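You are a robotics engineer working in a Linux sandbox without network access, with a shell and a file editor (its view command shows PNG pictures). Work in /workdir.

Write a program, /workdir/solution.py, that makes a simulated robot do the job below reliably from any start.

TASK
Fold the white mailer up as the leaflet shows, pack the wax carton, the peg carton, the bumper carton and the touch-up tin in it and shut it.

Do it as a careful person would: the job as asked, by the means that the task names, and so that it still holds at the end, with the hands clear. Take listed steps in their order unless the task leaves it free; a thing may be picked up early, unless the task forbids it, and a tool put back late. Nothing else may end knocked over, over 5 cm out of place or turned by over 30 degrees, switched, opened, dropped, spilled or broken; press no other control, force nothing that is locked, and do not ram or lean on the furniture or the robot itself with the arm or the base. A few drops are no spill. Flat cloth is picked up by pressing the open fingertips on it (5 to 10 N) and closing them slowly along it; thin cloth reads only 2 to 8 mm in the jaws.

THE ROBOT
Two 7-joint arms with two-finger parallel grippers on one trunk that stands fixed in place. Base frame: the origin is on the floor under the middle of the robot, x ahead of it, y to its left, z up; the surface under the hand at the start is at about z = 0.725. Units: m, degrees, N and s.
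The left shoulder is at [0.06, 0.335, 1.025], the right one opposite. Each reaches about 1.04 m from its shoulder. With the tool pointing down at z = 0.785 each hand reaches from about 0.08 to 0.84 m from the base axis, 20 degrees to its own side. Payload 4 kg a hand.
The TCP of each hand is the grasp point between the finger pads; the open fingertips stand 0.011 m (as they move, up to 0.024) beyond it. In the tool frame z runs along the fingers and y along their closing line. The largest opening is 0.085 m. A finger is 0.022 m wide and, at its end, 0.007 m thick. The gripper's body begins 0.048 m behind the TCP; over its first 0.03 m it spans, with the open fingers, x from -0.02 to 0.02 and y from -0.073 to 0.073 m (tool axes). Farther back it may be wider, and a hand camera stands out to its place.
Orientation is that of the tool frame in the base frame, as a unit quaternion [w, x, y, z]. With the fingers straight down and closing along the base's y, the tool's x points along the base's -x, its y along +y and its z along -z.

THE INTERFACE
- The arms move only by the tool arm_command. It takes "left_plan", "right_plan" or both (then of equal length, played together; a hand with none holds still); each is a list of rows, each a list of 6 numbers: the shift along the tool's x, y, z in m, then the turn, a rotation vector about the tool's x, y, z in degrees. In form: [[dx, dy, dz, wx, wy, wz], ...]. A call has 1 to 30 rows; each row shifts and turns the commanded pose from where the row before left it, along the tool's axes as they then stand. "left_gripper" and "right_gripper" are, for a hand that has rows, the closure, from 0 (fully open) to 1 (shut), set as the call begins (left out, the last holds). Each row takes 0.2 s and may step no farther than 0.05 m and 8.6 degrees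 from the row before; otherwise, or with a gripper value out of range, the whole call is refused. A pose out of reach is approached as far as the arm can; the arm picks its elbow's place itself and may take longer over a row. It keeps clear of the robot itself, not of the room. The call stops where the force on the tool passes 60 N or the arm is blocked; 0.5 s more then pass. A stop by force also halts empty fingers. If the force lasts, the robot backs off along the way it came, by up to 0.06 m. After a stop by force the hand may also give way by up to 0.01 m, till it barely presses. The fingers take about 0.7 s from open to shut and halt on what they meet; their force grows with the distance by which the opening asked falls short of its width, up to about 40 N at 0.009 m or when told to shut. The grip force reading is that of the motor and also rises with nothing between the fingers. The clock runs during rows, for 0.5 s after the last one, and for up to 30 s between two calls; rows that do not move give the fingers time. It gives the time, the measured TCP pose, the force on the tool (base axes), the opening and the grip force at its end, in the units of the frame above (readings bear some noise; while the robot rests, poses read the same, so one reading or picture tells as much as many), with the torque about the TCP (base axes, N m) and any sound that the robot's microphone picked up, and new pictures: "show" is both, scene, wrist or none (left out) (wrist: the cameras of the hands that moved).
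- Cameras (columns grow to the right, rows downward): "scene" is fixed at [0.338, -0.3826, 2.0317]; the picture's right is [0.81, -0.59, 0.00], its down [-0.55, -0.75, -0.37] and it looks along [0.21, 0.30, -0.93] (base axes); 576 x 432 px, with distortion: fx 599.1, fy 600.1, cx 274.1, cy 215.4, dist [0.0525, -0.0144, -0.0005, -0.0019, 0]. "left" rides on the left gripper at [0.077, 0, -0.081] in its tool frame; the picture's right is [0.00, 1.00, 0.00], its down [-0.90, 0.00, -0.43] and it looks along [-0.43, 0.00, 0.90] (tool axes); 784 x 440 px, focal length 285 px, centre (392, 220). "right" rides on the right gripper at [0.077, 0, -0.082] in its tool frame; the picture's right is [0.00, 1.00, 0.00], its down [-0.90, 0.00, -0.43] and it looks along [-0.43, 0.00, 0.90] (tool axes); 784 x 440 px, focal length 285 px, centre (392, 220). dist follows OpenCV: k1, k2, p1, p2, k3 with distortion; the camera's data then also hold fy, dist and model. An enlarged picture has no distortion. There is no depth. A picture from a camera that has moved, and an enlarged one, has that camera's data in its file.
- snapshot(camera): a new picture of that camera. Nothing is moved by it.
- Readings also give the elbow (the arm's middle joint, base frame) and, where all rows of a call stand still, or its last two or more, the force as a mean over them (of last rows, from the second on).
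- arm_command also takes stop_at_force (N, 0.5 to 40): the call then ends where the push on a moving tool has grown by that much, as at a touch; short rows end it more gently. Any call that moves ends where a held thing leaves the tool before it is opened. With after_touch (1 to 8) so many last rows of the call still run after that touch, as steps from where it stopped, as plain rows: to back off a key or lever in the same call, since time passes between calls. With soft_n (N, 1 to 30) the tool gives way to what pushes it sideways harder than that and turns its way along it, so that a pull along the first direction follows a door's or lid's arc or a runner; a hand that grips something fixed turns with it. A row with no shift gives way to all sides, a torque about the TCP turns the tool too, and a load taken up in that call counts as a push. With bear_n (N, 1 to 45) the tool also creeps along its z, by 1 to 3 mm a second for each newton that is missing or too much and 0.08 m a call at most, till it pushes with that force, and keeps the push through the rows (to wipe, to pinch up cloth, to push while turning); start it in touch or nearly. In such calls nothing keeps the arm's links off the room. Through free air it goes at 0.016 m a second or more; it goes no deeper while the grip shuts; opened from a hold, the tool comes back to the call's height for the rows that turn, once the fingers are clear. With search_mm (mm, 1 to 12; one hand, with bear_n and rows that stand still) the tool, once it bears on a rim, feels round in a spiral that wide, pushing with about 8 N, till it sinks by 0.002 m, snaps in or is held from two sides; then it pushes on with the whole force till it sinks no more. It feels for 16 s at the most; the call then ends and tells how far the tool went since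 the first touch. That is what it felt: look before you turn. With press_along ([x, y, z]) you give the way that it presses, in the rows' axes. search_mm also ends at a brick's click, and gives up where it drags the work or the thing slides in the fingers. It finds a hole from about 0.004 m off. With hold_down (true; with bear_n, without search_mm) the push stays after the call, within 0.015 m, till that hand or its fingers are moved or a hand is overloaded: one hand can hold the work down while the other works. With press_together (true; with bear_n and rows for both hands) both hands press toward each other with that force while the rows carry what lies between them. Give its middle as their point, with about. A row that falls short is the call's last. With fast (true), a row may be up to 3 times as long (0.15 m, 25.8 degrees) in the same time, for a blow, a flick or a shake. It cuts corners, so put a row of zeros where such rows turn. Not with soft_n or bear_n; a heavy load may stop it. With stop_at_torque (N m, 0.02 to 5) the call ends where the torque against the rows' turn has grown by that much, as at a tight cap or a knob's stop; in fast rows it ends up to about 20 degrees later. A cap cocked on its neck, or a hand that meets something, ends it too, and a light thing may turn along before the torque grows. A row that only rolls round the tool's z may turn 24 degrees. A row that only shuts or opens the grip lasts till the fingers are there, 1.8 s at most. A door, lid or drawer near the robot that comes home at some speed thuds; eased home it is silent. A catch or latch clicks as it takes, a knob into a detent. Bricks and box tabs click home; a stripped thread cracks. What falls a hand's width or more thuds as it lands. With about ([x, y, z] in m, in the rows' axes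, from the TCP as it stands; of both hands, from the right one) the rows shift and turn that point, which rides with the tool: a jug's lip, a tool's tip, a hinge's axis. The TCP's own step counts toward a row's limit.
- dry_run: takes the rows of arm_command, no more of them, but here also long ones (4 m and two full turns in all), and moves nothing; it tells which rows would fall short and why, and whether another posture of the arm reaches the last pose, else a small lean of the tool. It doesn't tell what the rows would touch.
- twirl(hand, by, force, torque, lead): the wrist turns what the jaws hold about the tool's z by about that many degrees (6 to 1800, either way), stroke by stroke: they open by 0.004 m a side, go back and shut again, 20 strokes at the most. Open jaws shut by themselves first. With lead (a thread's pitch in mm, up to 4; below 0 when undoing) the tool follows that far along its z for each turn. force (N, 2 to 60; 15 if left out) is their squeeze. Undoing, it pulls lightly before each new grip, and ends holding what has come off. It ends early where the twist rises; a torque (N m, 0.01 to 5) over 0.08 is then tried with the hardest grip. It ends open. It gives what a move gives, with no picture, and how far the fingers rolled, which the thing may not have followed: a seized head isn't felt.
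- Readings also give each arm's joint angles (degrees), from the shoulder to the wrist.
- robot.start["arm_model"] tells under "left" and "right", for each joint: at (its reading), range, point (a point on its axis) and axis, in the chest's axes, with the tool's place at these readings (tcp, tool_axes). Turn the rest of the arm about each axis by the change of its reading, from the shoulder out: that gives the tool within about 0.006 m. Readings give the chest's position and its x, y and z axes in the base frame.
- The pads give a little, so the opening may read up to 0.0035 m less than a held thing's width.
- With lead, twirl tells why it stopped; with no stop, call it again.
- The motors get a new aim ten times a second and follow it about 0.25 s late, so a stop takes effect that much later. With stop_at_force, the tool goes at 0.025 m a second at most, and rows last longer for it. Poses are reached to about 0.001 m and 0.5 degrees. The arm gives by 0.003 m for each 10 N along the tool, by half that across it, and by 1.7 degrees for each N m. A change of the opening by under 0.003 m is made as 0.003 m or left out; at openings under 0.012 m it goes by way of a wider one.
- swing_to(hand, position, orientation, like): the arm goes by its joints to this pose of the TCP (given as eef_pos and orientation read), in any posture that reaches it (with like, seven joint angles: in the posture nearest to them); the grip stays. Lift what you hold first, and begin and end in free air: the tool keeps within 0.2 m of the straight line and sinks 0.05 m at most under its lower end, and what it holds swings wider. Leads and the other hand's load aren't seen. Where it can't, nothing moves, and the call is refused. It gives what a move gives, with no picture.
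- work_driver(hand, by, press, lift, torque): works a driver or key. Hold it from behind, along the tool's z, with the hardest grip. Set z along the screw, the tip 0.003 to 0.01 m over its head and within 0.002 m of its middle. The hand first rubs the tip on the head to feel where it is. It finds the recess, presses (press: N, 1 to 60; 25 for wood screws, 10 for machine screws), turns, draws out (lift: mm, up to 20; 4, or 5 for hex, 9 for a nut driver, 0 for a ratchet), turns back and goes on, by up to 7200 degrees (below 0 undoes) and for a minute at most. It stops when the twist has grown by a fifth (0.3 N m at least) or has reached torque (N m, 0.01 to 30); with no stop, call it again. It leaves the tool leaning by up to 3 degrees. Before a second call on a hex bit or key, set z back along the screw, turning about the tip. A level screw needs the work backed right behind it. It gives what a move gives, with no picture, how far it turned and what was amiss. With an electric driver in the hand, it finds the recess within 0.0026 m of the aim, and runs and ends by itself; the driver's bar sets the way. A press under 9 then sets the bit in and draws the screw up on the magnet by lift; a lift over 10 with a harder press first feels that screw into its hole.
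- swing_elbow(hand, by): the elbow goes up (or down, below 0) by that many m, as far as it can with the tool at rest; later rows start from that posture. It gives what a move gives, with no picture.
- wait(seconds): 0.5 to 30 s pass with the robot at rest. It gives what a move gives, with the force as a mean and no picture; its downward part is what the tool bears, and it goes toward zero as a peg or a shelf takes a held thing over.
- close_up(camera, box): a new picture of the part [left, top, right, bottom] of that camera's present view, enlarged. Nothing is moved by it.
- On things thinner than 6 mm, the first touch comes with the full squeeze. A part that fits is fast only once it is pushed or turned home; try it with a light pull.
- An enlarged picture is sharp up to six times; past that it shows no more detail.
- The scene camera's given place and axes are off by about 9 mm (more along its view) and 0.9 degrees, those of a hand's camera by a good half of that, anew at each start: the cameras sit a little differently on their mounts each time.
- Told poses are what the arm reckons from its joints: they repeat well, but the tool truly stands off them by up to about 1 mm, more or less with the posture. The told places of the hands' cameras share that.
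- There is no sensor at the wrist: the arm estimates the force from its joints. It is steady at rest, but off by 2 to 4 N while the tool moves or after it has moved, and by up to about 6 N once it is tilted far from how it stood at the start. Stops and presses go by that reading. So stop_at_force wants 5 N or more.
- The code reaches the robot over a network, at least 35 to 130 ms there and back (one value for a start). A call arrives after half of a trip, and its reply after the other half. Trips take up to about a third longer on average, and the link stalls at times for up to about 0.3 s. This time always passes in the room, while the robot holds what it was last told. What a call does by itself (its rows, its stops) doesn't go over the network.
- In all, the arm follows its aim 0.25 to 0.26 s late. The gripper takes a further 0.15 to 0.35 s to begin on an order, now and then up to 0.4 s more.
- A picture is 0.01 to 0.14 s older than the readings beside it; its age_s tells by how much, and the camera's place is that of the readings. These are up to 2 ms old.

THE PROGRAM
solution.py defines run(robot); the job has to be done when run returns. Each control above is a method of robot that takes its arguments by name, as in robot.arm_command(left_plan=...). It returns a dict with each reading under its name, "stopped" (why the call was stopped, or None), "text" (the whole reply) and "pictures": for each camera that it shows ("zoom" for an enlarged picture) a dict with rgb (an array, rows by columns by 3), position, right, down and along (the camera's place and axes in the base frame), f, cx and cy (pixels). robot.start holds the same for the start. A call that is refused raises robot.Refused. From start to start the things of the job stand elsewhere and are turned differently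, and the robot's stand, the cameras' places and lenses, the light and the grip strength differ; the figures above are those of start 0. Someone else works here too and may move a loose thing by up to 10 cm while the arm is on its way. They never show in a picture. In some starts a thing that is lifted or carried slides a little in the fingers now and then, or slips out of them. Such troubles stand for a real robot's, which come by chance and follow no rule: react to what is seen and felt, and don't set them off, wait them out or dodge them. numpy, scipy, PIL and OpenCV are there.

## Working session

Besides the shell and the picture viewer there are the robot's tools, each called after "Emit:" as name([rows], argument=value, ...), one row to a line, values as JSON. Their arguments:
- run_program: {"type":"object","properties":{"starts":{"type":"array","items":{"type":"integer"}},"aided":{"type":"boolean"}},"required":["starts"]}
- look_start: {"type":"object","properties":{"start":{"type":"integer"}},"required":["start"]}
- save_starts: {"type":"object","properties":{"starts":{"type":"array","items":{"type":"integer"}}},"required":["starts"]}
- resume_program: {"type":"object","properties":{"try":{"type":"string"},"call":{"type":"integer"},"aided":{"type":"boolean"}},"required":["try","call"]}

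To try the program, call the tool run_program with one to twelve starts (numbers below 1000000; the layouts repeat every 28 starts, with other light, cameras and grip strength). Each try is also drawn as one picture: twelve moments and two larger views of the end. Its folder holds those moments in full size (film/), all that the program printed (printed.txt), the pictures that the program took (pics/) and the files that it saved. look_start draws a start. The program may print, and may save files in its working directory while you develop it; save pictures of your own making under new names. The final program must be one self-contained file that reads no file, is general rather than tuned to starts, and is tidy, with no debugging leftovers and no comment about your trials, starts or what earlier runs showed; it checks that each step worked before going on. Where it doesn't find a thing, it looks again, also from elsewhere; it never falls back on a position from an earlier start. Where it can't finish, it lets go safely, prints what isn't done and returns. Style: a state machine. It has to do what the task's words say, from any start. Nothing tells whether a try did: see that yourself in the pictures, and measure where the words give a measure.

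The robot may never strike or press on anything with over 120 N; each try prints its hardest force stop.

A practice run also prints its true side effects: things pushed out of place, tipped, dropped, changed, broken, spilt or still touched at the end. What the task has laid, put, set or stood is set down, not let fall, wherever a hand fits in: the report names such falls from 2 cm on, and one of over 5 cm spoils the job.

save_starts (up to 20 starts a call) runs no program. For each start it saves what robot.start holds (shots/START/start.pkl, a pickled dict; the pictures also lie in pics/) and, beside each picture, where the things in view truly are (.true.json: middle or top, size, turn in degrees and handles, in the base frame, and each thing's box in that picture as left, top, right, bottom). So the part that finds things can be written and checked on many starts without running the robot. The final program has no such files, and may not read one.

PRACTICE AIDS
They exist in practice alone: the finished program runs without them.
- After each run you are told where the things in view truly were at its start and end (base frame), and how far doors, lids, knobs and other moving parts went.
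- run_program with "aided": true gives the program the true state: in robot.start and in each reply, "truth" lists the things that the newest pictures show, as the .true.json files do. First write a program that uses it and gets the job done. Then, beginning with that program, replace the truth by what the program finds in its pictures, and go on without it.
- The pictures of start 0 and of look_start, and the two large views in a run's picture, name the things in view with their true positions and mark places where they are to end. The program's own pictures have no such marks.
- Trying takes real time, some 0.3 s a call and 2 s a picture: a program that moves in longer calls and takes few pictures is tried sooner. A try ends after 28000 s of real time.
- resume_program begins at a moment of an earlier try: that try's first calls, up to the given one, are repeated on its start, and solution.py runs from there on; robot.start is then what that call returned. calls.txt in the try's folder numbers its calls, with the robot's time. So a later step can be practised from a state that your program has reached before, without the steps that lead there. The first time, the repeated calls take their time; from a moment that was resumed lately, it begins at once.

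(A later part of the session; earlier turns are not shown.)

Emit:
run_program(starts=[127,128,129,130,131,132,133,134,135,136,137,138], aided=false)

```text
start 127: the program ran to its end; ended at 994 s after 514 calls; force stops 0; side effects: none; picture: runs/072_start127/film.png
truly, at the start (base frame, m): white mailer middle [0.515, -0.077, 0.726], turned -93.0 degrees; wax carton middle [0.817, 0.167, 0.733], turned 60.0 degrees; white mailer inside top [0.519, -0.077, 0.728], turned -93.0 degrees; peg carton middle [0.668, 0.251, 0.735], turned 107.0 degrees; bumper carton middle [0.687, -0.329, 0.734], turned 91.0 degrees; touch-up tin middle [0.636, -0.461, 0.737], turned 106.0 degrees; white mailer right inner wall middle [0.502, -0.293, 0.726], turned to 0.0 degrees (shut 90.0, open 0.0); white mailer right wall top middle [0.505, -0.256, 0.726], turned to 0.0 degrees (shut 90.0, open 0.0); white mailer right outer wall middle [0.507, -0.219, 0.726], turned to 0.0 degrees (shut 90.0, open 0.0); white mailer right back ear middle [0.606, -0.217, 0.726], turned to 0.0 degrees (shut 90.0, open 0.0); white mailer left inner wall middle [0.528, 0.14, 0.726], turned to 0.0 degrees (shut 90.0, open 0.0); white mailer left wall top middle [0.526, 0.103, 0.726], turned to 0.0 degrees (shut 90.0, open 0.0); white mailer left outer wall middle [0.524, 0.066, 0.726], turned to 0.0 degrees (shut 90.0, open 0.0); white mailer right front ear middle [0.408, -0.205, 0.726], turned to 0.0 degrees (shut 90.0, open 0.0); white mailer right lid wing middle [0.708, -0.211, 0.726], turned to 0.0 degrees (shut 90.0, open 0.0); white mailer left front ear middle [0.424, 0.064, 0.726], turned to -0.0 degrees (shut 90.0, open 0.0)
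truly, at the end (base frame, m): white mailer left wall top middle [0.52, 0.106, 0.795], turned to 90.4 degrees (shut 90.0, open 0.0); white mailer right wall top middle [0.52, -0.104, 0.794], turned to 92.1 degrees (shut 90.0, open 0.0); white mailer lid middle [0.52, 0.001, 0.792], turned to 90.9 degrees (shut 90.0, open 0.0); white mailer left lid wing middle [0.52, 0.098, 0.767], turned to 90.6 degrees (shut 90.0, open 0.0); white mailer right lid wing middle [0.52, -0.096, 0.767], turned to 90.3 degrees (shut 90.0, open 0.0); white mailer left outer wall middle [0.52, 0.109, 0.761], turned to 89.6 degrees (shut 90.0, open 0.0); white mailer left inner wall middle [0.52, 0.102, 0.761], turned to 89.0 degrees (shut 90.0, open 0.0); white mailer right outer wall middle [0.52, -0.108, 0.761], turned to 89.6 degrees (shut 90.0, open 0.0); white mailer right inner wall middle [0.52, -0.101, 0.761], turned to 87.3 degrees (shut 90.0, open 0.0); white mailer front wall middle [0.453, 0.001, 0.76], turned to 89.2 degrees (shut 90.0, open 0.0); white mailer tuck flap middle [0.456, 0.001, 0.759], turned to 88.7 degrees (shut 90.0, open 0.0); white mailer back wall middle [0.586, 0.001, 0.761], turned to 91.1 degrees (shut 90.0, open 0.0)
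truly, parts that move: white mailer right inner wall turns from 90 (shut) to 0 (open) degrees: 0 at the start, 0 to 99.5 on the way, 87.3 at the end; white mailer right wall top turns from 90 (shut) to 0 (open) degrees: 0 at the start, -0.1 to 98.5 on the way, 92.1 at the end; white mailer right outer wall turns from 90 (shut) to 0 (open) degrees: 0 at the start, -0.4 to 90.4 on the way, 89.6 at the end; white mailer right back ear turns from 90 (shut) to 0 (open) degrees: 0 at the start, -78.6 to 157.2 on the way, 89.6 at the end; white mailer left inner wall turns from 90 (shut) to 0 (open) degrees: 0 at the start, 0 to 114.3 on the way, 89 at the end; white mailer left wall top turns from 90 (shut) to 0 (open) degrees: 0 at the start, -0.1 to 93.8 on the way, 90.4 at the end; white mailer left outer wall turns from 90 (shut) to 0 (open) degrees: 0 at the start, -0.4 to 90.3 on the way, 89.6 at the end; white mailer right front ear turns from 90 (shut) to 0 (open) degrees: 0 at the start, -76.6 to 158.1 on the way, 89.6 at the end

start 128: the program ran to its end; ended at 996 s after 529 calls; force stops 0; side effects: none; picture: runs/072_start128/film.png
truly, at the start (base frame, m): white mailer middle [0.533, -0.031, 0.726], turned -108.0 degrees; wax carton middle [0.777, 0.22, 0.733], turned 58.0 degrees; white mailer inside top [0.537, -0.033, 0.728], turned -108.0 degrees; peg carton middle [0.611, 0.316, 0.735], turned -17.0 degrees; bumper carton middle [0.838, -0.275, 0.734], turned -159.0 degrees; touch-up tin middle [0.607, -0.468, 0.737], turned 65.0 degrees; white mailer right inner wall middle [0.467, -0.238, 0.726], turned to 0.0 degrees (shut 90.0, open 0.0); white mailer right wall top middle [0.478, -0.203, 0.726], turned to 0.0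 degrees (shut 90.0, open 0.0); white mailer right back ear middle [0.586, -0.19, 0.726], turned to 0.0 degrees (shut 90.0, open 0.0); white mailer right outer wall middle [0.489, -0.167, 0.726], turned to 0.0 degrees (shut 90.0, open 0.0); white mailer right lid wing middle [0.686, -0.209, 0.726], turned to 0.0 degrees (shut 90.0, open 0.0); white mailer right front ear middle [0.397, -0.13, 0.726], turned to -0.0 degrees (shut 90.0, open 0.0); white mailer left front ear middle [0.479, 0.127, 0.726], turned to -0.0 degrees (shut 90.0, open 0.0); white mailer front wall middle [0.437, -0.001, 0.726], turned to 0.0 degrees (shut 90.0, open 0.0); white mailer back wall middle [0.629, -0.062, 0.726], turned to -0.0 degrees (shut 90.0, open 0.0); white mailer left outer wall middle [0.576, 0.104, 0.726], turned to 0.0 degrees (shut 90.0, open 0.0)
truly, at the end (base frame, m): white mailer right wall top middle [0.514, -0.104, 0.794], turned to 92.2 degrees (shut 90.0, open 0.0); white mailer left wall top middle [0.525, 0.106, 0.794], turned to 92.0 degrees (shut 90.0, open 0.0); white mailer lid middle [0.52, 0.001, 0.792], turned to 91.0 degrees (shut 90.0, open 0.0); white mailer right lid wing middle [0.515, -0.096, 0.767], turned to 90.1 degrees (shut 90.0, open 0.0); white mailer left lid wing middle [0.524, 0.098, 0.767], turned to 90.3 degrees (shut 90.0, open 0.0); white mailer right outer wall middle [0.514, -0.108, 0.761], turned to 89.6 degrees (shut 90.0, open 0.0); white mailer right inner wall middle [0.514, -0.1, 0.761], turned to 87.2 degrees (shut 90.0, open 0.0); white mailer left outer wall middle [0.525, 0.109, 0.761], turned to 89.6 degrees (shut 90.0, open 0.0); white mailer left inner wall middle [0.524, 0.102, 0.761], turned to 87.4 degrees (shut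 90.0, open 0.0); white mailer front wall middle [0.453, 0.004, 0.76], turned to 89.4 degrees (shut 90.0, open 0.0); white mailer tuck flap middle [0.456, 0.004, 0.759], turned to 88.6 degrees (shut 90.0, open 0.0); white mailer back wall middle [0.585, -0.002, 0.761], turned to 91.0 degrees (shut 90.0, open 0.0)
truly, parts that move: white mailer right inner wall turns from 90 (shut) to 0 (open) degrees: 0 at the start, 0 to 100.8 on the way, 87.2 at the end; white mailer right wall top turns from 90 (shut) to 0 (open) degrees: 0 at the start, -0.1 to 98.6 on the way, 92.2 at the end; white mailer right back ear turns from 90 (shut) to 0 (open) degrees: 0 at the start, -77.5 to 156.8 on the way, 89.6 at the end; white mailer right outer wall turns from 90 (shut) to 0 (open) degrees: 0 at the start, -0.4 to 90.4 on the way, 89.6 at the end; white mailer right lid wing turns from 90 (shut) to 0 (open) degrees: 0 at the start, -20 to 172 on the way, 90.1 at the end; white mailer right front ear turns from 90 (shut) to 0 (open) degrees: -0 at the start, -76.9 to 160.6 on the way, 89.6 at the end; white mailer left front ear turns from 90 (shut) to 0 (open) degrees: -0 at the start, -76.9 to 157.4 on the way, 89.6 at the end; white mailer front wall turns from 90 (shut) to 0 (open) degrees: 0 at the start, 0 to 160.9 on the way, 89.4 at the end
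Looking again: the load has slipped or was not gripped.

start 129: the program ran to its end; ended at 1037 s after 501 calls; force stops 0; side effects: none; picture: runs/072_start129/film.png
truly, at the start (base frame, m): white mailer middle [0.577, 0.045, 0.726], turned -94.0 degrees; wax carton middle [0.721, 0.332, 0.733], turned 113.0 degrees; white mailer inside top [0.581, 0.045, 0.728], turned -94.0 degrees; peg carton middle [0.544, 0.4, 0.735], turned 48.0 degrees; bumper carton middle [0.78, -0.201, 0.734], turned 164.0 degrees; touch-up tin middle [0.732, -0.326, 0.737], turned -133.0 degrees; white mailer left inner wall middle [0.592, 0.262, 0.726], turned to 0.0 degrees (shut 90.0, open 0.0); white mailer left wall top middle [0.589, 0.225, 0.726], turned to 0.0 degrees (shut 90.0, open 0.0); white mailer left outer wall middle [0.587, 0.188, 0.726], turned to 0.0 degrees (shut 90.0, open 0.0); white mailer left front ear middle [0.487, 0.187, 0.726], turned to -0.0 degrees (shut 90.0, open 0.0); white mailer left back ear middle [0.685, 0.173, 0.726], turned to 0.0 degrees (shut 90.0, open 0.0); white mailer front wall middle [0.477, 0.052, 0.726], turned to 0.0 degrees (shut 90.0, open 0.0); white mailer left lid wing middle [0.785, 0.154, 0.726], turned to 0.0 degrees (shut 90.0, open 0.0); white mailer back wall middle [0.678, 0.039, 0.726], turned to -0.0 degrees (shut 90.0, open 0.0)
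truly, at the end (base frame, m): white mailer right wall top middle [0.52, -0.102, 0.794], turned to 91.6 degrees (shut 90.0, open 0.0); white mailer left wall top middle [0.522, 0.109, 0.794], turned to 91.3 degrees (shut 90.0, open 0.0); white mailer lid middle [0.521, 0.003, 0.792], turned to 90.9 degrees (shut 90.0, open 0.0); white mailer right lid wing middle [0.52, -0.093, 0.767], turned to 90.5 degrees (shut 90.0, open 0.0); white mailer left lid wing middle [0.522, 0.1, 0.767], turned to 90.5 degrees (shut 90.0, open 0.0); white mailer right outer wall middle [0.52, -0.105, 0.761], turned to 89.6 degrees (shut 90.0, open 0.0); white mailer right inner wall middle [0.52, -0.098, 0.761], turned to 87.8 degrees (shut 90.0, open 0.0); white mailer left outer wall middle [0.522, 0.112, 0.761], turned to 89.6 degrees (shut 90.0, open 0.0); white mailer left inner wall middle [0.522, 0.105, 0.761], turned to 88.1 degrees (shut 90.0, open 0.0); white mailer front wall middle [0.454, 0.004, 0.76], turned to 89.2 degrees (shut 90.0, open 0.0); white mailer tuck flap middle [0.457, 0.004, 0.759], turned to 88.7 degrees (shut 90.0, open 0.0); white mailer back wall middle [0.587, 0.003, 0.761], turned to 91.1 degrees (shut 90.0, open 0.0)
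truly, parts that move: white mailer left inner wall turns from 90 (shut) to 0 (open) degrees: 0 at the start, 0 to 110.3 on the way, 88.1 at the end; white mailer left wall top turns from 90 (shut) to 0 (open) degrees: 0 at the start, -0.1 to 94.1 on the way, 91.3 at the end; white mailer left outer wall turns from 90 (shut) to 0 (open) degrees: 0 at the start, -0.4 to 90.3 on the way, 89.6 at the end; white mailer left front ear turns from 90 (shut) to 0 (open) degrees: -0 at the start, -76.1 to 156.3 on the way, 89.6 at the end; white mailer left back ear turns from 90 (shut) to 0 (open) degrees: 0 at the start, -40.1 to 155.9 on the way, 89.6 at the end; white mailer front wall turns from 90 (shut) to 0 (open) degrees: 0 at the start, 0 to 160.8 on the way, 89.2 at the end; white mailer left lid wing turns from 90 (shut) to 0 (open) degrees: 0 at the start, 0 to 172 on the way, 90.5 at the end; white mailer back wall turns from 90 (shut) to 0 (open) degrees: -0 at the start, -0 to 162 on the way, 91.1 at the end
Looking again: the bumper carton has been moved.

start 130: the program ran to its end; ended at 1070 s after 555 calls; force stops 0; side effects: none; picture: runs/072_start130/film.png
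truly, at the start (base frame, m): white mailer middle [0.585, -0.007, 0.726], turned -110.0 degrees; wax carton middle [0.557, 0.258, 0.733], turned -113.0 degrees; white mailer inside top [0.589, -0.009, 0.728], turned -110.0 degrees; peg carton middle [0.705, 0.331, 0.735], turned 70.0 degrees; bumper carton middle [0.721, -0.424, 0.734], turned 160.0 degrees; touch-up tin middle [0.639, -0.28, 0.737], turned -33.0 degrees; white mailer left front ear middle [0.537, 0.153, 0.726], turned to -0.0 degrees (shut 90.0, open 0.0); white mailer left outer wall middle [0.633, 0.127, 0.726], turned to 0.0 degrees (shut 90.0, open 0.0); white mailer front wall middle [0.491, 0.026, 0.726], turned to 0.0 degrees (shut 90.0, open 0.0); white mailer left wall top middle [0.645, 0.162, 0.726], turned to 0.0 degrees (shut 90.0, open 0.0); white mailer left inner wall middle [0.658, 0.197, 0.726], turned to 0.0 degrees (shut 90.0, open 0.0); white mailer left back ear middle [0.724, 0.087, 0.726], turned to 0.0 degrees (shut 90.0, open 0.0); white mailer right inner wall middle [0.512, -0.211, 0.726], turned to 0.0 degrees (shut 90.0, open 0.0); white mailer back wall middle [0.68, -0.041, 0.726], turned to -0.0 degrees (shut 90.0, open 0.0); white mailer right wall top middle [0.525, -0.177, 0.726], turned to 0.0 degrees (shut 90.0, open 0.0); white mailer right front ear middle [0.446, -0.101, 0.726], turned to -0.0 degrees (shut 90.0, open 0.0)
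truly, at the end (base frame, m): white mailer right wall top middle [0.519, -0.102, 0.794], turned to 91.0 degrees (shut 90.0, open 0.0); white mailer left wall top middle [0.53, 0.108, 0.794], turned to 90.9 degrees (shut 90.0, open 0.0); white mailer lid middle [0.525, 0.003, 0.792], turned to 90.9 degrees (shut 90.0, open 0.0); white mailer right lid wing middle [0.519, -0.093, 0.767], turned to 90.8 degrees (shut 90.0, open 0.0); white mailer left lid wing middle [0.53, 0.1, 0.767], turned to 90.5 degrees (shut 90.0, open 0.0); white mailer right outer wall middle [0.519, -0.105, 0.761], turned to 89.6 degrees (shut 90.0, open 0.0); white mailer right inner wall middle [0.519, -0.098, 0.761], turned to 88.4 degrees (shut 90.0, open 0.0); white mailer left outer wall middle [0.53, 0.112, 0.761], turned to 89.6 degrees (shut 90.0, open 0.0); white mailer left inner wall middle [0.53, 0.105, 0.761], turned to 88.5 degrees (shut 90.0, open 0.0); white mailer front wall middle [0.458, 0.007, 0.76], turned to 89.2 degrees (shut 90.0, open 0.0); white mailer tuck flap middle [0.461, 0.007, 0.759], turned to 88.7 degrees (shut 90.0, open 0.0); white mailer back wall middle [0.59, 0.0, 0.761], turned to 91.1 degrees (shut 90.0, open 0.0)
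truly, parts that move: white mailer left front ear turns from 90 (shut) to 0 (open) degrees: -0 at the start, -77 to 157.5 on the way, 89.6 at the end; white mailer left outer wall turns from 90 (shut) to 0 (open) degrees: 0 at the start, -0.4 to 90.3 on the way, 89.6 at the end; white mailer front wall turns from 90 (shut) to 0 (open) degrees: 0 at the start, 0 to 161 on the way, 89.2 at the end; white mailer left wall top turns from 90 (shut) to 0 (open) degrees: 0 at the start, -0.1 to 94.5 on the way, 90.9 at the end; white mailer left inner wall turns from 90 (shut) to 0 (open) degrees: 0 at the start, 0 to 115.3 on the way, 88.5 at the end; white mailer left back ear turns from 90 (shut) to 0 (open) degrees: 0 at the start, -39.9 to 155.5 on the way, 89.6 at the end; white mailer right inner wall turns from 90 (shut) to 0 (open) degrees: 0 at the start, 0 to 109.6 on the way, 88.4 at the end; white mailer back wall turns from 90 (shut) to 0 (open) degrees: -0 at the start, -0 to 161.8 on the way, 91.1 at the end
Looking again: the load has slipped or was not gripped.
Looking again: the load has slipped or was not gripped.
Looking again: the peg carton has been moved.

start 131: the program ran to its end; ended at 984 s after 514 calls; force stops 0; side effects: none; picture: runs/072_start131/film.png
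truly, at the start (base frame, m): white mailer middle [0.571, -0.002, 0.726], turned -98.0 degrees; wax carton middle [0.772, 0.29, 0.733], turned -150.0 degrees; white mailer inside top [0.575, -0.003, 0.728], turned -98.0 degrees; peg carton middle [0.577, 0.382, 0.735], turned -46.0 degrees; bumper carton middle [0.733, -0.36, 0.734], turned 154.0 degrees; touch-up tin middle [0.618, -0.316, 0.737], turned 24.0 degrees; white mailer right wall top middle [0.547, -0.181, 0.726], turned to 0.0 degrees (shut 90.0, open 0.0); white mailer right inner wall middle [0.542, -0.217, 0.726], turned to 0.0 degrees (shut 90.0, open 0.0); white mailer right outer wall middle [0.552, -0.144, 0.726], turned to 0.0 degrees (shut 90.0, open 0.0); white mailer right front ear middle [0.454, -0.123, 0.726], turned to -0.0 degrees (shut 90.0, open 0.0); white mailer left front ear middle [0.491, 0.145, 0.726], turned to -0.0 degrees (shut 90.0, open 0.0); white mailer right back ear middle [0.651, -0.149, 0.726], turned to 0.0 degrees (shut 90.0, open 0.0); white mailer left wall top middle [0.595, 0.176, 0.726], turned to 0.0 degrees (shut 90.0, open 0.0); white mailer left outer wall middle [0.59, 0.139, 0.726], turned to 0.0 degrees (shut 90.0, open 0.0); white mailer left inner wall middle [0.6, 0.212, 0.726], turned to 0.0 degrees (shut 90.0, open 0.0); white mailer front wall middle [0.471, 0.011, 0.726], turned to 0.0 degrees (shut 90.0, open 0.0)
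truly, at the end (base frame, m): white mailer right wall top middle [0.512, -0.107, 0.794], turned to 92.0 degrees (shut 90.0, open 0.0); white mailer left wall top middle [0.524, 0.103, 0.794], turned to 91.5 degrees (shut 90.0, open 0.0); white mailer lid middle [0.518, -0.002, 0.792], turned to 90.9 degrees (shut 90.0, open 0.0); white mailer right lid wing middle [0.512, -0.099, 0.767], turned to 90.0 degrees (shut 90.0, open 0.0); white mailer left lid wing middle [0.523, 0.094, 0.767], turned to 90.5 degrees (shut 90.0, open 0.0); white mailer right outer wall middle [0.512, -0.111, 0.761], turned to 89.6 degrees (shut 90.0, open 0.0); white mailer right inner wall middle [0.512, -0.103, 0.761], turned to 87.4 degrees (shut 90.0, open 0.0); white mailer left outer wall middle [0.524, 0.106, 0.761], turned to 89.6 degrees (shut 90.0, open 0.0); white mailer left inner wall middle [0.523, 0.099, 0.761], turned to 87.9 degrees (shut 90.0, open 0.0); white mailer front wall middle [0.451, 0.001, 0.76], turned to 89.2 degrees (shut 90.0, open 0.0); white mailer tuck flap middle [0.454, 0.001, 0.759], turned to 88.7 degrees (shut 90.0, open 0.0); white mailer back wall middle [0.584, -0.006, 0.761], turned to 91.1 degrees (shut 90.0, open 0.0)
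truly, parts that move: white mailer right wall top turns from 90 (shut) to 0 (open) degrees: 0 at the start, -0.1 to 98.8 on the way, 92 at the end; white mailer right inner wall turns from 90 (shut) to 0 (open) degrees: 0 at the start, 0 to 108.6 on the way, 87.4 at the end; white mailer right outer wall turns from 90 (shut) to 0 (open) degrees: 0 at the start, -0.3 to 90.4 on the way, 89.6 at the end; white mailer right front ear turns from 90 (shut) to 0 (open) degrees: -0 at the start, -77.7 to 158.7 on the way, 89.6 at the end; white mailer left front ear turns from 90 (shut) to 0 (open) degrees: -0 at the start, -77.7 to 156.9 on the way, 89.6 at the end; white mailer right back ear turns from 90 (shut) to 0 (open) degrees: 0 at the start, -77.9 to 155.5 on the way, 89.6 at the end; white mailer left wall top turns from 90 (shut) to 0 (open) degrees: 0 at the start, -0.1 to 94.4 on the way, 91.5 at the end; white mailer left outer wall turns from 90 (shut) to 0 (open) degrees: 0 at the start, -0.5 to 90.4 on the way, 89.6 at the end
Looking again: it found no way there; nothing moved.
Looking again: the wax carton has been moved.

start 132: the program ran to its end; ended at 954 s after 503 calls; force stops 0; side effects: none; picture: runs/072_start132/film.png
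truly, at the start (base frame, m): white mailer middle [0.564, -0.109, 0.726], turned -72.0 degrees; wax carton middle [0.494, 0.231, 0.733], turned -50.0 degrees; white mailer inside top [0.568, -0.108, 0.728], turned -72.0 degrees; peg carton middle [0.644, 0.168, 0.735], turned -61.0 degrees; bumper carton middle [0.72, -0.381, 0.734], turned 60.0 degrees; touch-up tin middle [0.488, -0.456, 0.737], turned 159.0 degrees; white mailer right front ear middle [0.51, -0.268, 0.726], turned to -0.0 degrees (shut 90.0, open 0.0); white mailer right inner wall middle [0.629, -0.316, 0.726], turned to 0.0 degrees (shut 90.0, open 0.0); white mailer right wall top middle [0.618, -0.281, 0.726], turned to 0.0 degrees (shut 90.0, open 0.0); white mailer right outer wall middle [0.607, -0.245, 0.726], turned to 0.0 degrees (shut 90.0, open 0.0); white mailer left wall top middle [0.51, 0.062, 0.726], turned to 0.0 degrees (shut 90.0, open 0.0); white mailer left inner wall middle [0.499, 0.097, 0.726], turned to 0.0 degrees (shut 90.0, open 0.0); white mailer left outer wall middle [0.521, 0.026, 0.726], turned to 0.0 degrees (shut 90.0, open 0.0); white mailer left front ear middle [0.429, -0.011, 0.726], turned to -0.0 degrees (shut 90.0, open 0.0); white mailer front wall middle [0.468, -0.14, 0.726], turned to 0.0 degrees (shut 90.0, open 0.0); white mailer right back ear middle [0.699, -0.208, 0.726], turned to 0.0 degrees (shut 90.0, open 0.0)
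truly, at the end (base frame, m): white mailer left wall top middle [0.52, 0.104, 0.795], turned to 90.3 degrees (shut 90.0, open 0.0); white mailer right wall top middle [0.516, -0.106, 0.794], turned to 91.3 degrees (shut 90.0, open 0.0); white mailer lid middle [0.518, -0.001, 0.792], turned to 91.1 degrees (shut 90.0, open 0.0); white mailer left lid wing middle [0.52, 0.096, 0.767], turned to 90.1 degrees (shut 90.0, open 0.0); white mailer right lid wing middle [0.516, -0.098, 0.767], turned to 90.3 degrees (shut 90.0, open 0.0); white mailer left outer wall middle [0.52, 0.107, 0.761], turned to 89.6 degrees (shut 90.0, open 0.0); white mailer left inner wall middle [0.52, 0.1, 0.761], turned to 89.1 degrees (shut 90.0, open 0.0); white mailer right outer wall middle [0.515, -0.11, 0.761], turned to 89.6 degrees (shut 90.0, open 0.0); white mailer right inner wall middle [0.516, -0.103, 0.761], turned to 88.1 degrees (shut 90.0, open 0.0); white mailer front wall middle [0.451, 0.0, 0.76], turned to 89.5 degrees (shut 90.0, open 0.0); white mailer tuck flap middle [0.454, 0.0, 0.759], turned to 88.5 degrees (shut 90.0, open 0.0); white mailer back wall middle [0.584, -0.002, 0.761], turned to 90.9 degrees (shut 90.0, open 0.0)
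truly, parts that move: white mailer right front ear turns from 90 (shut) to 0 (open) degrees: -0 at the start, -76.7 to 156.3 on the way, 89.6 at the end; white mailer right inner wall turns from 90 (shut) to 0 (open) degrees: 0 at the start, 0 to 103.6 on the way, 88.1 at the end; white mailer right wall top turns from 90 (shut) to 0 (open) degrees: 0 at the start, -0.1 to 98.4 on the way, 91.3 at the end; white mailer right outer wall turns from 90 (shut) to 0 (open) degrees: 0 at the start, -0.2 to 90.4 on the way, 89.6 at the end; white mailer left wall top turns from 90 (shut) to 0 (open) degrees: 0 at the start, -0.1 to 93.6 on the way, 90.3 at the end; white mailer left inner wall turns from 90 (shut) to 0 (open) degrees: 0 at the start, 0 to 113.8 on the way, 89.1 at the end; white mailer left outer wall turns from 90 (shut) to 0 (open) degrees: 0 at the start, -0.3 to 90.3 on the way, 89.6 at the end; white mailer left front ear turns from 90 (shut) to 0 (open) degrees: -0 at the start, -76.7 to 157.3 on the way, 89.6 at the end

start 133: the program ran to its end; ended at 996 s after 532 calls; force stops 0; side effects: none; picture: runs/072_start133/film.png
truly, at the start (base frame, m): white mailer middle [0.557, 0.047, 0.726], turned -63.0 degrees; wax carton middle [0.584, 0.343, 0.733], turned 22.0 degrees; white mailer inside top [0.56, 0.048, 0.728], turned -63.0 degrees; peg carton middle [0.763, 0.335, 0.735], turned -27.0 degrees; bumper carton middle [0.517, -0.277, 0.734], turned 6.0 degrees; touch-up tin middle [0.792, -0.166, 0.737], turned -114.0 degrees; white mailer left inner wall middle [0.457, 0.239, 0.726], turned to 0.0 degrees (shut 90.0, open 0.0); white mailer left wall top middle [0.474, 0.206, 0.726], turned to 0.0 degrees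 (shut 90.0, open 0.0); white mailer right front ear middle [0.531, -0.119, 0.726], turned to -0.0 degrees (shut 90.0, open 0.0); white mailer left outer wall middle [0.491, 0.173, 0.726], turned to 0.0 degrees (shut 90.0, open 0.0); white mailer front wall middle [0.468, 0.0, 0.726], turned to 0.0 degrees (shut 90.0, open 0.0); white mailer left back ear middle [0.583, 0.212, 0.726], turned to 0.0 degrees (shut 90.0, open 0.0); white mailer left front ear middle [0.407, 0.121, 0.726], turned to -0.0 degrees (shut 90.0, open 0.0); white mailer right outer wall middle [0.622, -0.08, 0.726], turned to 0.0 degrees (shut 90.0, open 0.0); white mailer right wall top middle [0.639, -0.113, 0.726], turned to 0.0 degrees (shut 90.0, open 0.0); white mailer left lid wing middle [0.678, 0.248, 0.726], turned to 0.0 degrees (shut 90.0, open 0.0)
truly, at the end (base frame, m): white mailer left wall top middle [0.526, 0.115, 0.795], turned to 85.6 degrees (shut 90.0, open 0.0); white mailer right wall top middle [0.52, -0.096, 0.794], turned to 91.0 degrees (shut 90.0, open 0.0); white mailer lid middle [0.523, 0.01, 0.792], turned to 90.9 degrees (shut 90.0, open 0.0); white mailer left lid wing middle [0.526, 0.106, 0.767], turned to 90.2 degrees (shut 90.0, open 0.0); white mailer right lid wing middle [0.521, -0.087, 0.767], turned to 90.2 degrees (shut 90.0, open 0.0); white mailer left inner wall middle [0.526, 0.111, 0.762], turned to 93.7 degrees (shut 90.0, open 0.0); white mailer left outer wall middle [0.526, 0.118, 0.761], turned to 89.6 degrees (shut 90.0, open 0.0); white mailer right outer wall middle [0.52, -0.099, 0.761], turned to 89.6 degrees (shut 90.0, open 0.0); white mailer right inner wall middle [0.52, -0.092, 0.761], turned to 88.4 degrees (shut 90.0, open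 0.0); white mailer front wall middle [0.456, 0.011, 0.76], turned to 89.2 degrees (shut 90.0, open 0.0); white mailer tuck flap middle [0.459, 0.011, 0.759], turned to 88.7 degrees (shut 90.0, open 0.0); white mailer back wall middle [0.589, 0.008, 0.761], turned to 91.1 degrees (shut 90.0, open 0.0)
truly, parts that move: white mailer left inner wall turns from 90 (shut) to 0 (open) degrees: 0 at the start, 0 to 117.9 on the way, 93.7 at the end; white mailer left wall top turns from 90 (shut) to 0 (open) degrees: 0 at the start, -0.1 to 88.7 on the way, 85.6 at the end; white mailer right front ear turns from 90 (shut) to 0 (open) degrees: -0 at the start, -76.7 to 158.3 on the way, 89.6 at the end; white mailer left outer wall turns from 90 (shut) to 0 (open) degrees: 0 at the start, -0.5 to 90.3 on the way, 89.6 at the end; white mailer front wall turns from 90 (shut) to 0 (open) degrees: 0 at the start, 0 to 160.9 on the way, 89.2 at the end; white mailer left back ear turns from 90 (shut) to 0 (open) degrees: 0 at the start, -38 to 154 on the way, 89.6 at the end; white mailer left front ear turns from 90 (shut) to 0 (open) degrees: -0 at the start, -76.7 to 157.3 on the way, 89.6 at the end; white mailer right outer wall turns from 90 (shut) to 0 (open) degrees: 0 at the start, -0.3 to 90.4 on the way, 89.6 at the end

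start 134: the program ran to its end; ended at 997 s after 516 calls; force stops 0; side effects: none; picture: runs/072_start134/film.png
truly, at the start (base frame, m): white mailer middle [0.552, 0.147, 0.726], turned -103.0 degrees; wax carton middle [0.733, 0.516, 0.733], turned -18.0 degrees; white mailer inside top [0.556, 0.146, 0.728], turned -103.0 degrees; peg carton middle [0.617, 0.525, 0.735], turned 70.0 degrees; bumper carton middle [0.653, -0.32, 0.734], turned -12.0 degrees; touch-up tin middle [0.738, -0.174, 0.737], turned -82.0 degrees; white mailer left front ear middle [0.485, 0.301, 0.726], turned to -0.0 degrees (shut 90.0, open 0.0); white mailer front wall middle [0.455, 0.169, 0.726], turned to 0.0 degrees (shut 90.0, open 0.0); white mailer left outer wall middle [0.584, 0.286, 0.726], turned to 0.0 degrees (shut 90.0, open 0.0); white mailer left wall top middle [0.592, 0.323, 0.726], turned to 0.0 degrees (shut 90.0, open 0.0); white mailer right inner wall middle [0.505, -0.064, 0.726], turned to 0.0 degrees (shut 90.0, open 0.0); white mailer right wall top middle [0.513, -0.028, 0.726], turned to 0.0 degrees (shut 90.0, open 0.0); white mailer left inner wall middle [0.6, 0.359, 0.726], turned to 0.0 degrees (shut 90.0, open 0.0); white mailer right outer wall middle [0.521, 0.008, 0.726], turned to 0.0 degrees (shut 90.0, open 0.0); white mailer right front ear middle [0.426, 0.037, 0.726], turned to -0.0 degrees (shut 90.0, open 0.0); white mailer left back ear middle [0.679, 0.257, 0.726], turned to 0.0 degrees (shut 90.0, open 0.0)
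truly, at the end (base frame, m): white mailer left wall top middle [0.523, 0.115, 0.795], turned to 89.8 degrees (shut 90.0, open 0.0); white mailer right wall top middle [0.52, -0.096, 0.794], turned to 92.1 degrees (shut 90.0, open 0.0); white mailer lid middle [0.522, 0.009, 0.792], turned to 90.9 degrees (shut 90.0, open 0.0); white mailer left lid wing middle [0.523, 0.106, 0.767], turned to 90.4 degrees (shut 90.0, open 0.0); white mailer right lid wing middle [0.521, -0.088, 0.767], turned to 90.3 degrees (shut 90.0, open 0.0); white mailer left inner wall middle [0.523, 0.111, 0.761], turned to 89.6 degrees (shut 90.0, open 0.0); white mailer left outer wall middle [0.523, 0.118, 0.761], turned to 89.6 degrees (shut 90.0, open 0.0); white mailer right outer wall middle [0.52, -0.099, 0.761], turned to 89.6 degrees (shut 90.0, open 0.0); white mailer right inner wall middle [0.52, -0.092, 0.761], turned to 87.3 degrees (shut 90.0, open 0.0); white mailer front wall middle [0.455, 0.01, 0.76], turned to 89.2 degrees (shut 90.0, open 0.0); white mailer tuck flap middle [0.458, 0.01, 0.759], turned to 88.7 degrees (shut 90.0, open 0.0); white mailer back wall middle [0.587, 0.009, 0.761], turned to 91.1 degrees (shut 90.0, open 0.0)
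truly, parts that move: white mailer left front ear turns from 90 (shut) to 0 (open) degrees: -0 at the start, -76.7 to 158.6 on the way, 89.6 at the end; white mailer front wall turns from 90 (shut) to 0 (open) degrees: 0 at the start, 0 to 160.9 on the way, 89.2 at the end; white mailer left outer wall turns from 90 (shut) to 0 (open) degrees: 0 at the start, -0.4 to 90.3 on the way, 89.6 at the end; white mailer left wall top turns from 90 (shut) to 0 (open) degrees: 0 at the start, -0.1 to 93.1 on the way, 89.8 at the end; white mailer right inner wall turns from 90 (shut) to 0 (open) degrees: 0 at the start, 0 to 100.5 on the way, 87.3 at the end; white mailer right wall top turns from 90 (shut) to 0 (open) degrees: 0 at the start, -0.1 to 98.6 on the way, 92.1 at the end; white mailer left inner wall turns from 90 (shut) to 0 (open) degrees: 0 at the start, 0 to 117.2 on the way, 89.6 at the end; white mailer right outer wall turns from 90 (shut) to 0 (open) degrees: 0 at the start, -0.2 to 90.4 on the way, 89.6 at the end

start 135: the program ran to its end; ended at 1042 s after 520 calls; force stops 0; side effects: none; picture: runs/072_start135/film.png
truly, at the start (base frame, m): white mailer middle [0.572, -0.053, 0.726], turned -88.0 degrees; wax carton middle [0.752, 0.289, 0.733], turned -166.0 degrees; white mailer inside top [0.576, -0.053, 0.728], turned -88.0 degrees; peg carton middle [0.716, 0.172, 0.735], turned 169.0 degrees; bumper carton middle [0.694, -0.319, 0.734], turned 143.0 degrees; touch-up tin middle [0.863, -0.296, 0.737], turned 59.0 degrees; white mailer right inner wall middle [0.58, -0.269, 0.726], turned to 0.0 degrees (shut 90.0, open 0.0); white mailer right wall top middle [0.579, -0.233, 0.726], turned to 0.0 degrees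 (shut 90.0, open 0.0); white mailer right outer wall middle [0.577, -0.195, 0.726], turned to 0.0 degrees (shut 90.0, open 0.0); white mailer right front ear middle [0.478, -0.192, 0.726], turned to -0.0 degrees (shut 90.0, open 0.0); white mailer right back ear middle [0.676, -0.184, 0.726], turned to 0.0 degrees (shut 90.0, open 0.0); white mailer left inner wall middle [0.563, 0.164, 0.726], turned to 0.0 degrees (shut 90.0, open 0.0); white mailer left wall top middle [0.565, 0.127, 0.726], turned to 0.0 degrees (shut 90.0, open 0.0); white mailer left front ear middle [0.467, 0.078, 0.726], turned to -0.0 degrees (shut 90.0, open 0.0); white mailer left outer wall middle [0.566, 0.089, 0.726], turned to 0.0 degrees (shut 90.0, open 0.0); white mailer right lid wing middle [0.777, -0.168, 0.726], turned to 0.0 degrees (shut 90.0, open 0.0)
truly, at the end (base frame, m): white mailer right wall top middle [0.505, -0.102, 0.794], turned to 91.0 degrees (shut 90.0, open 0.0); white mailer left wall top middle [0.522, 0.107, 0.795], turned to 86.3 degrees (shut 90.0, open 0.0); white mailer lid middle [0.514, 0.003, 0.792], turned to 90.9 degrees (shut 90.0, open 0.0); white mailer right lid wing middle [0.506, -0.094, 0.767], turned to 90.3 degrees (shut 90.0, open 0.0); white mailer left lid wing middle [0.522, 0.099, 0.767], turned to 90.5 degrees (shut 90.0, open 0.0); white mailer right outer wall middle [0.505, -0.106, 0.761], turned to 89.6 degrees (shut 90.0, open 0.0); white mailer right inner wall middle [0.506, -0.099, 0.761], turned to 88.4 degrees (shut 90.0, open 0.0); white mailer left inner wall middle [0.522, 0.104, 0.761], turned to 93.1 degrees (shut 90.0, open 0.0); white mailer left outer wall middle [0.522, 0.111, 0.761], turned to 89.6 degrees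 (shut 90.0, open 0.0); white mailer front wall middle [0.447, 0.008, 0.76], turned to 89.2 degrees (shut 90.0, open 0.0); white mailer tuck flap middle [0.45, 0.008, 0.759], turned to 88.7 degrees (shut 90.0, open 0.0); white mailer back wall middle [0.579, -0.003, 0.761], turned to 91.1 degrees (shut 90.0, open 0.0)
truly, parts that move: white mailer right inner wall turns from 90 (shut) to 0 (open) degrees: 0 at the start, 0 to 109.6 on the way, 88.4 at the end; white mailer right wall top turns from 90 (shut) to 0 (open) degrees: 0 at the start, -0.1 to 99.3 on the way, 91 at the end; white mailer right outer wall turns from 90 (shut) to 0 (open) degrees: 0 at the start, -0.1 to 90.4 on the way, 89.6 at the end; white mailer right front ear turns from 90 (shut) to 0 (open) degrees: -0 at the start, -75.5 to 158.4 on the way, 89.6 at the end; white mailer right back ear turns from 90 (shut) to 0 (open) degrees: 0 at the start, -77.9 to 156.5 on the way, 89.6 at the end; white mailer left inner wall turns from 90 (shut) to 0 (open) degrees: 0 at the start, 0 to 116 on the way, 93.1 at the end; white mailer left wall top turns from 90 (shut) to 0 (open) degrees: 0 at the start, -0.1 to 89.1 on the way, 86.3 at the end; white mailer left front ear turns from 90 (shut) to 0 (open) degrees: -0 at the start, -75.5 to 157 on the way, 89.6 at the end

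start 136: the program ran to its end; ended at 932 s after 498 calls; force stops 0; side effects: none; picture: runs/072_start136/film.png
truly, at the start (base frame, m): white mailer middle [0.596, -0.004, 0.726], turned -85.0 degrees; wax carton middle [0.646, 0.406, 0.733], turned 0.0 degrees; white mailer inside top [0.6, -0.004, 0.728], turned -85.0 degrees; peg carton middle [0.544, 0.339, 0.735], turned -93.0 degrees; bumper carton middle [0.639, -0.374, 0.734], turned -41.0 degrees; touch-up tin middle [0.737, -0.234, 0.737], turned 42.0 degrees; white mailer right front ear middle [0.509, -0.148, 0.726], turned to -0.0 degrees (shut 90.0, open 0.0); white mailer right inner wall middle [0.615, -0.22, 0.726], turned to 0.0 degrees (shut 90.0, open 0.0); white mailer right wall top middle [0.612, -0.184, 0.726], turned to 0.0 degrees (shut 90.0, open 0.0); white mailer right outer wall middle [0.608, -0.146, 0.726], turned to 0.0 degrees (shut 90.0, open 0.0); white mailer front wall middle [0.496, -0.013, 0.726], turned to 0.0 degrees (shut 90.0, open 0.0); white mailer left inner wall middle [0.576, 0.211, 0.726], turned to 0.0 degrees (shut 90.0, open 0.0); white mailer right back ear middle [0.706, -0.13, 0.726], turned to 0.0 degrees (shut 90.0, open 0.0); white mailer left wall top middle [0.58, 0.175, 0.726], turned to 0.0 degrees (shut 90.0, open 0.0); white mailer left front ear middle [0.485, 0.121, 0.726], turned to -0.0 degrees (shut 90.0, open 0.0); white mailer left outer wall middle [0.583, 0.138, 0.726], turned to 0.0 degrees (shut 90.0, open 0.0)
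truly, at the end (base frame, m): white mailer right wall top middle [0.519, -0.107, 0.794], turned to 91.9 degrees (shut 90.0, open 0.0); white mailer left wall top middle [0.524, 0.104, 0.794], turned to 91.7 degrees (shut 90.0, open 0.0); white mailer lid middle [0.522, -0.002, 0.792], turned to 90.9 degrees (shut 90.0, open 0.0); white mailer right lid wing middle [0.519, -0.098, 0.767], turned to 90.2 degrees (shut 90.0, open 0.0); white mailer left lid wing middle [0.524, 0.095, 0.767], turned to 90.2 degrees (shut 90.0, open 0.0); white mailer right outer wall middle [0.519, -0.11, 0.761], turned to 89.6 degrees (shut 90.0, open 0.0); white mailer right inner wall middle [0.519, -0.103, 0.761], turned to 87.5 degrees (shut 90.0, open 0.0); white mailer left outer wall middle [0.524, 0.107, 0.761], turned to 89.6 degrees (shut 90.0, open 0.0); white mailer left inner wall middle [0.524, 0.1, 0.761], turned to 87.7 degrees (shut 90.0, open 0.0); white mailer front wall middle [0.454, 0.0, 0.76], turned to 89.2 degrees (shut 90.0, open 0.0); white mailer tuck flap middle [0.457, 0.0, 0.759], turned to 88.7 degrees (shut 90.0, open 0.0); white mailer back wall middle [0.587, -0.003, 0.761], turned to 91.1 degrees (shut 90.0, open 0.0)
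truly, parts that move: white mailer right front ear turns from 90 (shut) to 0 (open) degrees: -0 at the start, -77.2 to 158.1 on the way, 89.6 at the end; white mailer right inner wall turns from 90 (shut) to 0 (open) degrees: 0 at the start, 0 to 107.1 on the way, 87.5 at the end; white mailer right wall top turns from 90 (shut) to 0 (open) degrees: 0 at the start, -0.1 to 99.3 on the way, 91.9 at the end; white mailer right outer wall turns from 90 (shut) to 0 (open) degrees: 0 at the start, -0.1 to 90.4 on the way, 89.6 at the end; white mailer front wall turns from 90 (shut) to 0 (open) degrees: 0 at the start, 0 to 161.1 on the way, 89.2 at the end; white mailer left inner wall turns from 90 (shut) to 0 (open) degrees: 0 at the start, 0 to 108 on the way, 87.7 at the end; white mailer right back ear turns from 90 (shut) to 0 (open) degrees: 0 at the start, -78.9 to 157.3 on the way, 89.6 at the end; white mailer left wall top turns from 90 (shut) to 0 (open) degrees: 0 at the start, -0.1 to 95.5 on the way, 91.7 at the end

start 137: the program ran to its end; ended at 989 s after 514 calls; force stops 0; side effects: none; picture: runs/072_start137/film.png
truly, at the start (base frame, m): white mailer middle [0.541, 0.033, 0.726], turned -87.0 degrees; wax carton middle [0.787, 0.294, 0.733], turned -69.0 degrees; white mailer inside top [0.545, 0.033, 0.728], turned -87.0 degrees; peg carton middle [0.641, 0.329, 0.735], turned -164.0 degrees; bumper carton middle [0.708, -0.175, 0.734], turned 178.0 degrees; touch-up tin middle [0.605, -0.314, 0.737], turned 140.0 degrees; white mailer right front ear middle [0.45, -0.108, 0.726], turned to -0.0 degrees (shut 90.0, open 0.0); white mailer left inner wall middle [0.528, 0.249, 0.726], turned to 0.0 degrees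 (shut 90.0, open 0.0); white mailer left wall top middle [0.53, 0.213, 0.726], turned to 0.0 degrees (shut 90.0, open 0.0); white mailer left outer wall middle [0.532, 0.175, 0.726], turned to 0.0 degrees (shut 90.0, open 0.0); white mailer left front ear middle [0.433, 0.162, 0.726], turned to -0.0 degrees (shut 90.0, open 0.0); white mailer right wall top middle [0.551, -0.147, 0.726], turned to 0.0 degrees (shut 90.0, open 0.0); white mailer right inner wall middle [0.554, -0.183, 0.726], turned to 0.0 degrees (shut 90.0, open 0.0); white mailer right outer wall middle [0.549, -0.109, 0.726], turned to 0.0 degrees (shut 90.0, open 0.0); white mailer left back ear middle [0.632, 0.174, 0.726], turned to 0.0 degrees (shut 90.0, open 0.0); white mailer front wall middle [0.441, 0.027, 0.726], turned to 0.0 degrees (shut 90.0, open 0.0)
truly, at the end (base frame, m): white mailer left wall top middle [0.504, 0.103, 0.794], turned to 91.0 degrees (shut 90.0, open 0.0); white mailer right wall top middle [0.499, -0.107, 0.794], turned to 92.1 degrees (shut 90.0, open 0.0); white mailer lid middle [0.502, -0.002, 0.792], turned to 90.9 degrees (shut 90.0, open 0.0); white mailer left lid wing middle [0.504, 0.095, 0.767], turned to 90.1 degrees (shut 90.0, open 0.0); white mailer right lid wing middle [0.499, -0.099, 0.767], turned to 89.9 degrees (shut 90.0, open 0.0); white mailer left outer wall middle [0.504, 0.107, 0.761], turned to 89.6 degrees (shut 90.0, open 0.0); white mailer left inner wall middle [0.504, 0.1, 0.761], turned to 88.4 degrees (shut 90.0, open 0.0); white mailer right outer wall middle [0.498, -0.11, 0.761], turned to 89.6 degrees (shut 90.0, open 0.0); white mailer right inner wall middle [0.499, -0.103, 0.761], turned to 87.3 degrees (shut 90.0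, open 0.0); white mailer front wall middle [0.434, 0.0, 0.76], turned to 89.2 degrees (shut 90.0, open 0.0); white mailer tuck flap middle [0.437, 0.0, 0.759], turned to 88.7 degrees (shut 90.0, open 0.0); white mailer back wall middle [0.567, -0.004, 0.761], turned to 91.1 degrees (shut 90.0, open 0.0)
truly, parts that move: white mailer right front ear turns from 90 (shut) to 0 (open) degrees: -0 at the start, -76.1 to 157.1 on the way, 89.6 at the end; white mailer left inner wall turns from 90 (shut) to 0 (open) degrees: 0 at the start, 0 to 109.8 on the way, 88.4 at the end; white mailer left wall top turns from 90 (shut) to 0 (open) degrees: 0 at the start, -0.1 to 98.6 on the way, 91 at the end; white mailer left outer wall turns from 90 (shut) to 0 (open) degrees: 0 at the start, -0.6 to 90.4 on the way, 89.6 at the end; white mailer left front ear turns from 90 (shut) to 0 (open) degrees: -0 at the start, -76.1 to 157.4 on the way, 89.6 at the end; white mailer right wall top turns from 90 (shut) to 0 (open) degrees: 0 at the start, -0.1 to 99 on the way, 92.1 at the end; white mailer right inner wall turns from 90 (shut) to 0 (open) degrees: 0 at the start, 0 to 99.5 on the way, 87.3 at the end; white mailer right outer wall turns from 90 (shut) to 0 (open) degrees: 0 at the start, -0.3 to 90.4 on the way, 89.6 at the end

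start 138: the program ran to its end; ended at 967 s after 501 calls; force stops 0; side effects: none; picture: runs/072_start138/film.png
truly, at the start (base frame, m): white mailer middle [0.54, 0.026, 0.726], turned -77.0 degrees; wax carton middle [0.792, 0.29, 0.733], turned 125.0 degrees; white mailer inside top [0.544, 0.027, 0.728], turned -77.0 degrees; peg carton middle [0.611, 0.417, 0.735], turned -175.0 degrees; bumper carton middle [0.76, -0.193, 0.734], turned -68.0 degrees; touch-up tin middle [0.712, -0.343, 0.737], turned 119.0 degrees; white mailer right front ear middle [0.473, -0.128, 0.726], turned to -0.0 degrees (shut 90.0, open 0.0); white mailer right inner wall middle [0.588, -0.186, 0.726], turned to 0.0 degrees (shut 90.0, open 0.0); white mailer right wall top middle [0.579, -0.15, 0.726], turned to 0.0 degrees (shut 90.0, open 0.0); white mailer right outer wall middle [0.571, -0.113, 0.726], turned to 0.0 degrees (shut 90.0, open 0.0); white mailer left front ear middle [0.414, 0.136, 0.726], turned to -0.0 degrees (shut 90.0, open 0.0); white mailer left wall top middle [0.501, 0.201, 0.726], turned to 0.0 degrees (shut 90.0, open 0.0); white mailer left outer wall middle [0.509, 0.165, 0.726], turned to 0.0 degrees (shut 90.0, open 0.0); white mailer left inner wall middle [0.493, 0.237, 0.726], turned to 0.0 degrees (shut 90.0, open 0.0); white mailer front wall middle [0.442, 0.004, 0.726], turned to 0.0 degrees (shut 90.0, open 0.0); white mailer right back ear middle [0.666, -0.084, 0.726], turned to 0.0 degrees (shut 90.0, open 0.0)
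truly, at the end (base frame, m): white mailer right wall top middle [0.512, -0.102, 0.794], turned to 91.4 degrees (shut 90.0, open 0.0); white mailer left wall top middle [0.518, 0.109, 0.794], turned to 90.8 degrees (shut 90.0, open 0.0); white mailer lid middle [0.515, 0.003, 0.792], turned to 90.9 degrees (shut 90.0, open 0.0); white mailer right lid wing middle [0.512, -0.093, 0.767], turned to 90.3 degrees (shut 90.0, open 0.0); white mailer left lid wing middle [0.518, 0.1, 0.767], turned to 90.5 degrees (shut 90.0, open 0.0); white mailer right outer wall middle [0.512, -0.105, 0.761], turned to 89.6 degrees (shut 90.0, open 0.0); white mailer left outer wall middle [0.518, 0.112, 0.761], turned to 89.6 degrees (shut 90.0, open 0.0); white mailer right inner wall middle [0.512, -0.098, 0.761], turned to 88.0 degrees (shut 90.0, open 0.0); white mailer left inner wall middle [0.518, 0.105, 0.761], turned to 88.6 degrees (shut 90.0, open 0.0); white mailer front wall middle [0.448, 0.005, 0.76], turned to 89.2 degrees (shut 90.0, open 0.0); white mailer tuck flap middle [0.451, 0.005, 0.759], turned to 88.7 degrees (shut 90.0, open 0.0); white mailer back wall middle [0.581, 0.002, 0.761], turned to 91.1 degrees (shut 90.0, open 0.0)
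truly, parts that move: white mailer right front ear turns from 90 (shut) to 0 (open) degrees: -0 at the start, -77 to 157.7 on the way, 89.6 at the end; white mailer right inner wall turns from 90 (shut) to 0 (open) degrees: 0 at the start, 0 to 105 on the way, 88 at the end; white mailer right wall top turns from 90 (shut) to 0 (open) degrees: 0 at the start, -0.1 to 99.1 on the way, 91.4 at the end; white mailer right outer wall turns from 90 (shut) to 0 (open) degrees: 0 at the start, -0.2 to 90.4 on the way, 89.6 at the end; white mailer left front ear turns from 90 (shut) to 0 (open) degrees: -0 at the start, -77 to 158.3 on the way, 89.6 at the end; white mailer left wall top turns from 90 (shut) to 0 (open) degrees: 0 at the start, -0.1 to 94.2 on the way, 90.8 at the end; white mailer left outer wall turns from 90 (shut) to 0 (open) degrees: 0 at the start, -0.8 to 90.3 on the way, 89.6 at the end; white mailer left inner wall turns from 90 (shut) to 0 (open) degrees: 0 at the start, 0 to 112.4 on the way, 88.6 at the end
```

```bash
cd /workdir; md5sum solution.py; ls -d runs/072*; for d in runs/072_start*; do echo $d; ls $d/pics | grep _right.png | tail -6 | tr '\n' ' '; echo; done
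```

```text
f7db123b0f3fd72a03d98657c56413d2  solution.py
runs/072_start127
runs/072_start128
runs/072_start129
runs/072_start130
runs/072_start131
runs/072_start132
runs/072_start133
runs/072_start134
runs/072_start135
runs/072_start136
runs/072_start137
runs/072_start138
runs/072_start127
515_right.png 518_right.png 538_right.png 541_right.png 567_right.png 571_right.png 
runs/072_start128
527_right.png 530_right.png 550_right.png 553_right.png 579_right.png 582_right.png 
runs/072_start129
498_right.png 501_right.png 521_right.png 524_right.png 550_right.png 553_right.png 
runs/072_start130
556_right.png 559_right.png 579_right.png 582_right.png 608_right.png 611_right.png 
runs/072_start131
512_right.png 515_right.png 534_right.png 538_right.png 564_right.png 567_right.png 
runs/072_start132
501_right.png 504_right.png 524_right.png 527_right.png 553_right.png 556_right.png 
runs/072_start133
529_right.png 532_right.png 552_right.png 555_right.png 583_right.png 586_right.png 
runs/072_start134
512_right.png 515_right.png 535_right.png 538_right.png 566_right.png 569_right.png 
runs/072_start135
520_right.png 523_right.png 543_right.png 546_right.png 572_right.png 575_right.png 
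runs/072_start136
494_right.png 497_right.png 517_right.png 520_right.png 546_right.png 549_right.png 
runs/072_start137
522_right.png 525_right.png 536_right.png 539_right.png 565_right.png 568_right.png 
runs/072_start138
498_right.png 501_right.png 521_right.png 524_right.png 550_right.png 553_right.png 
```

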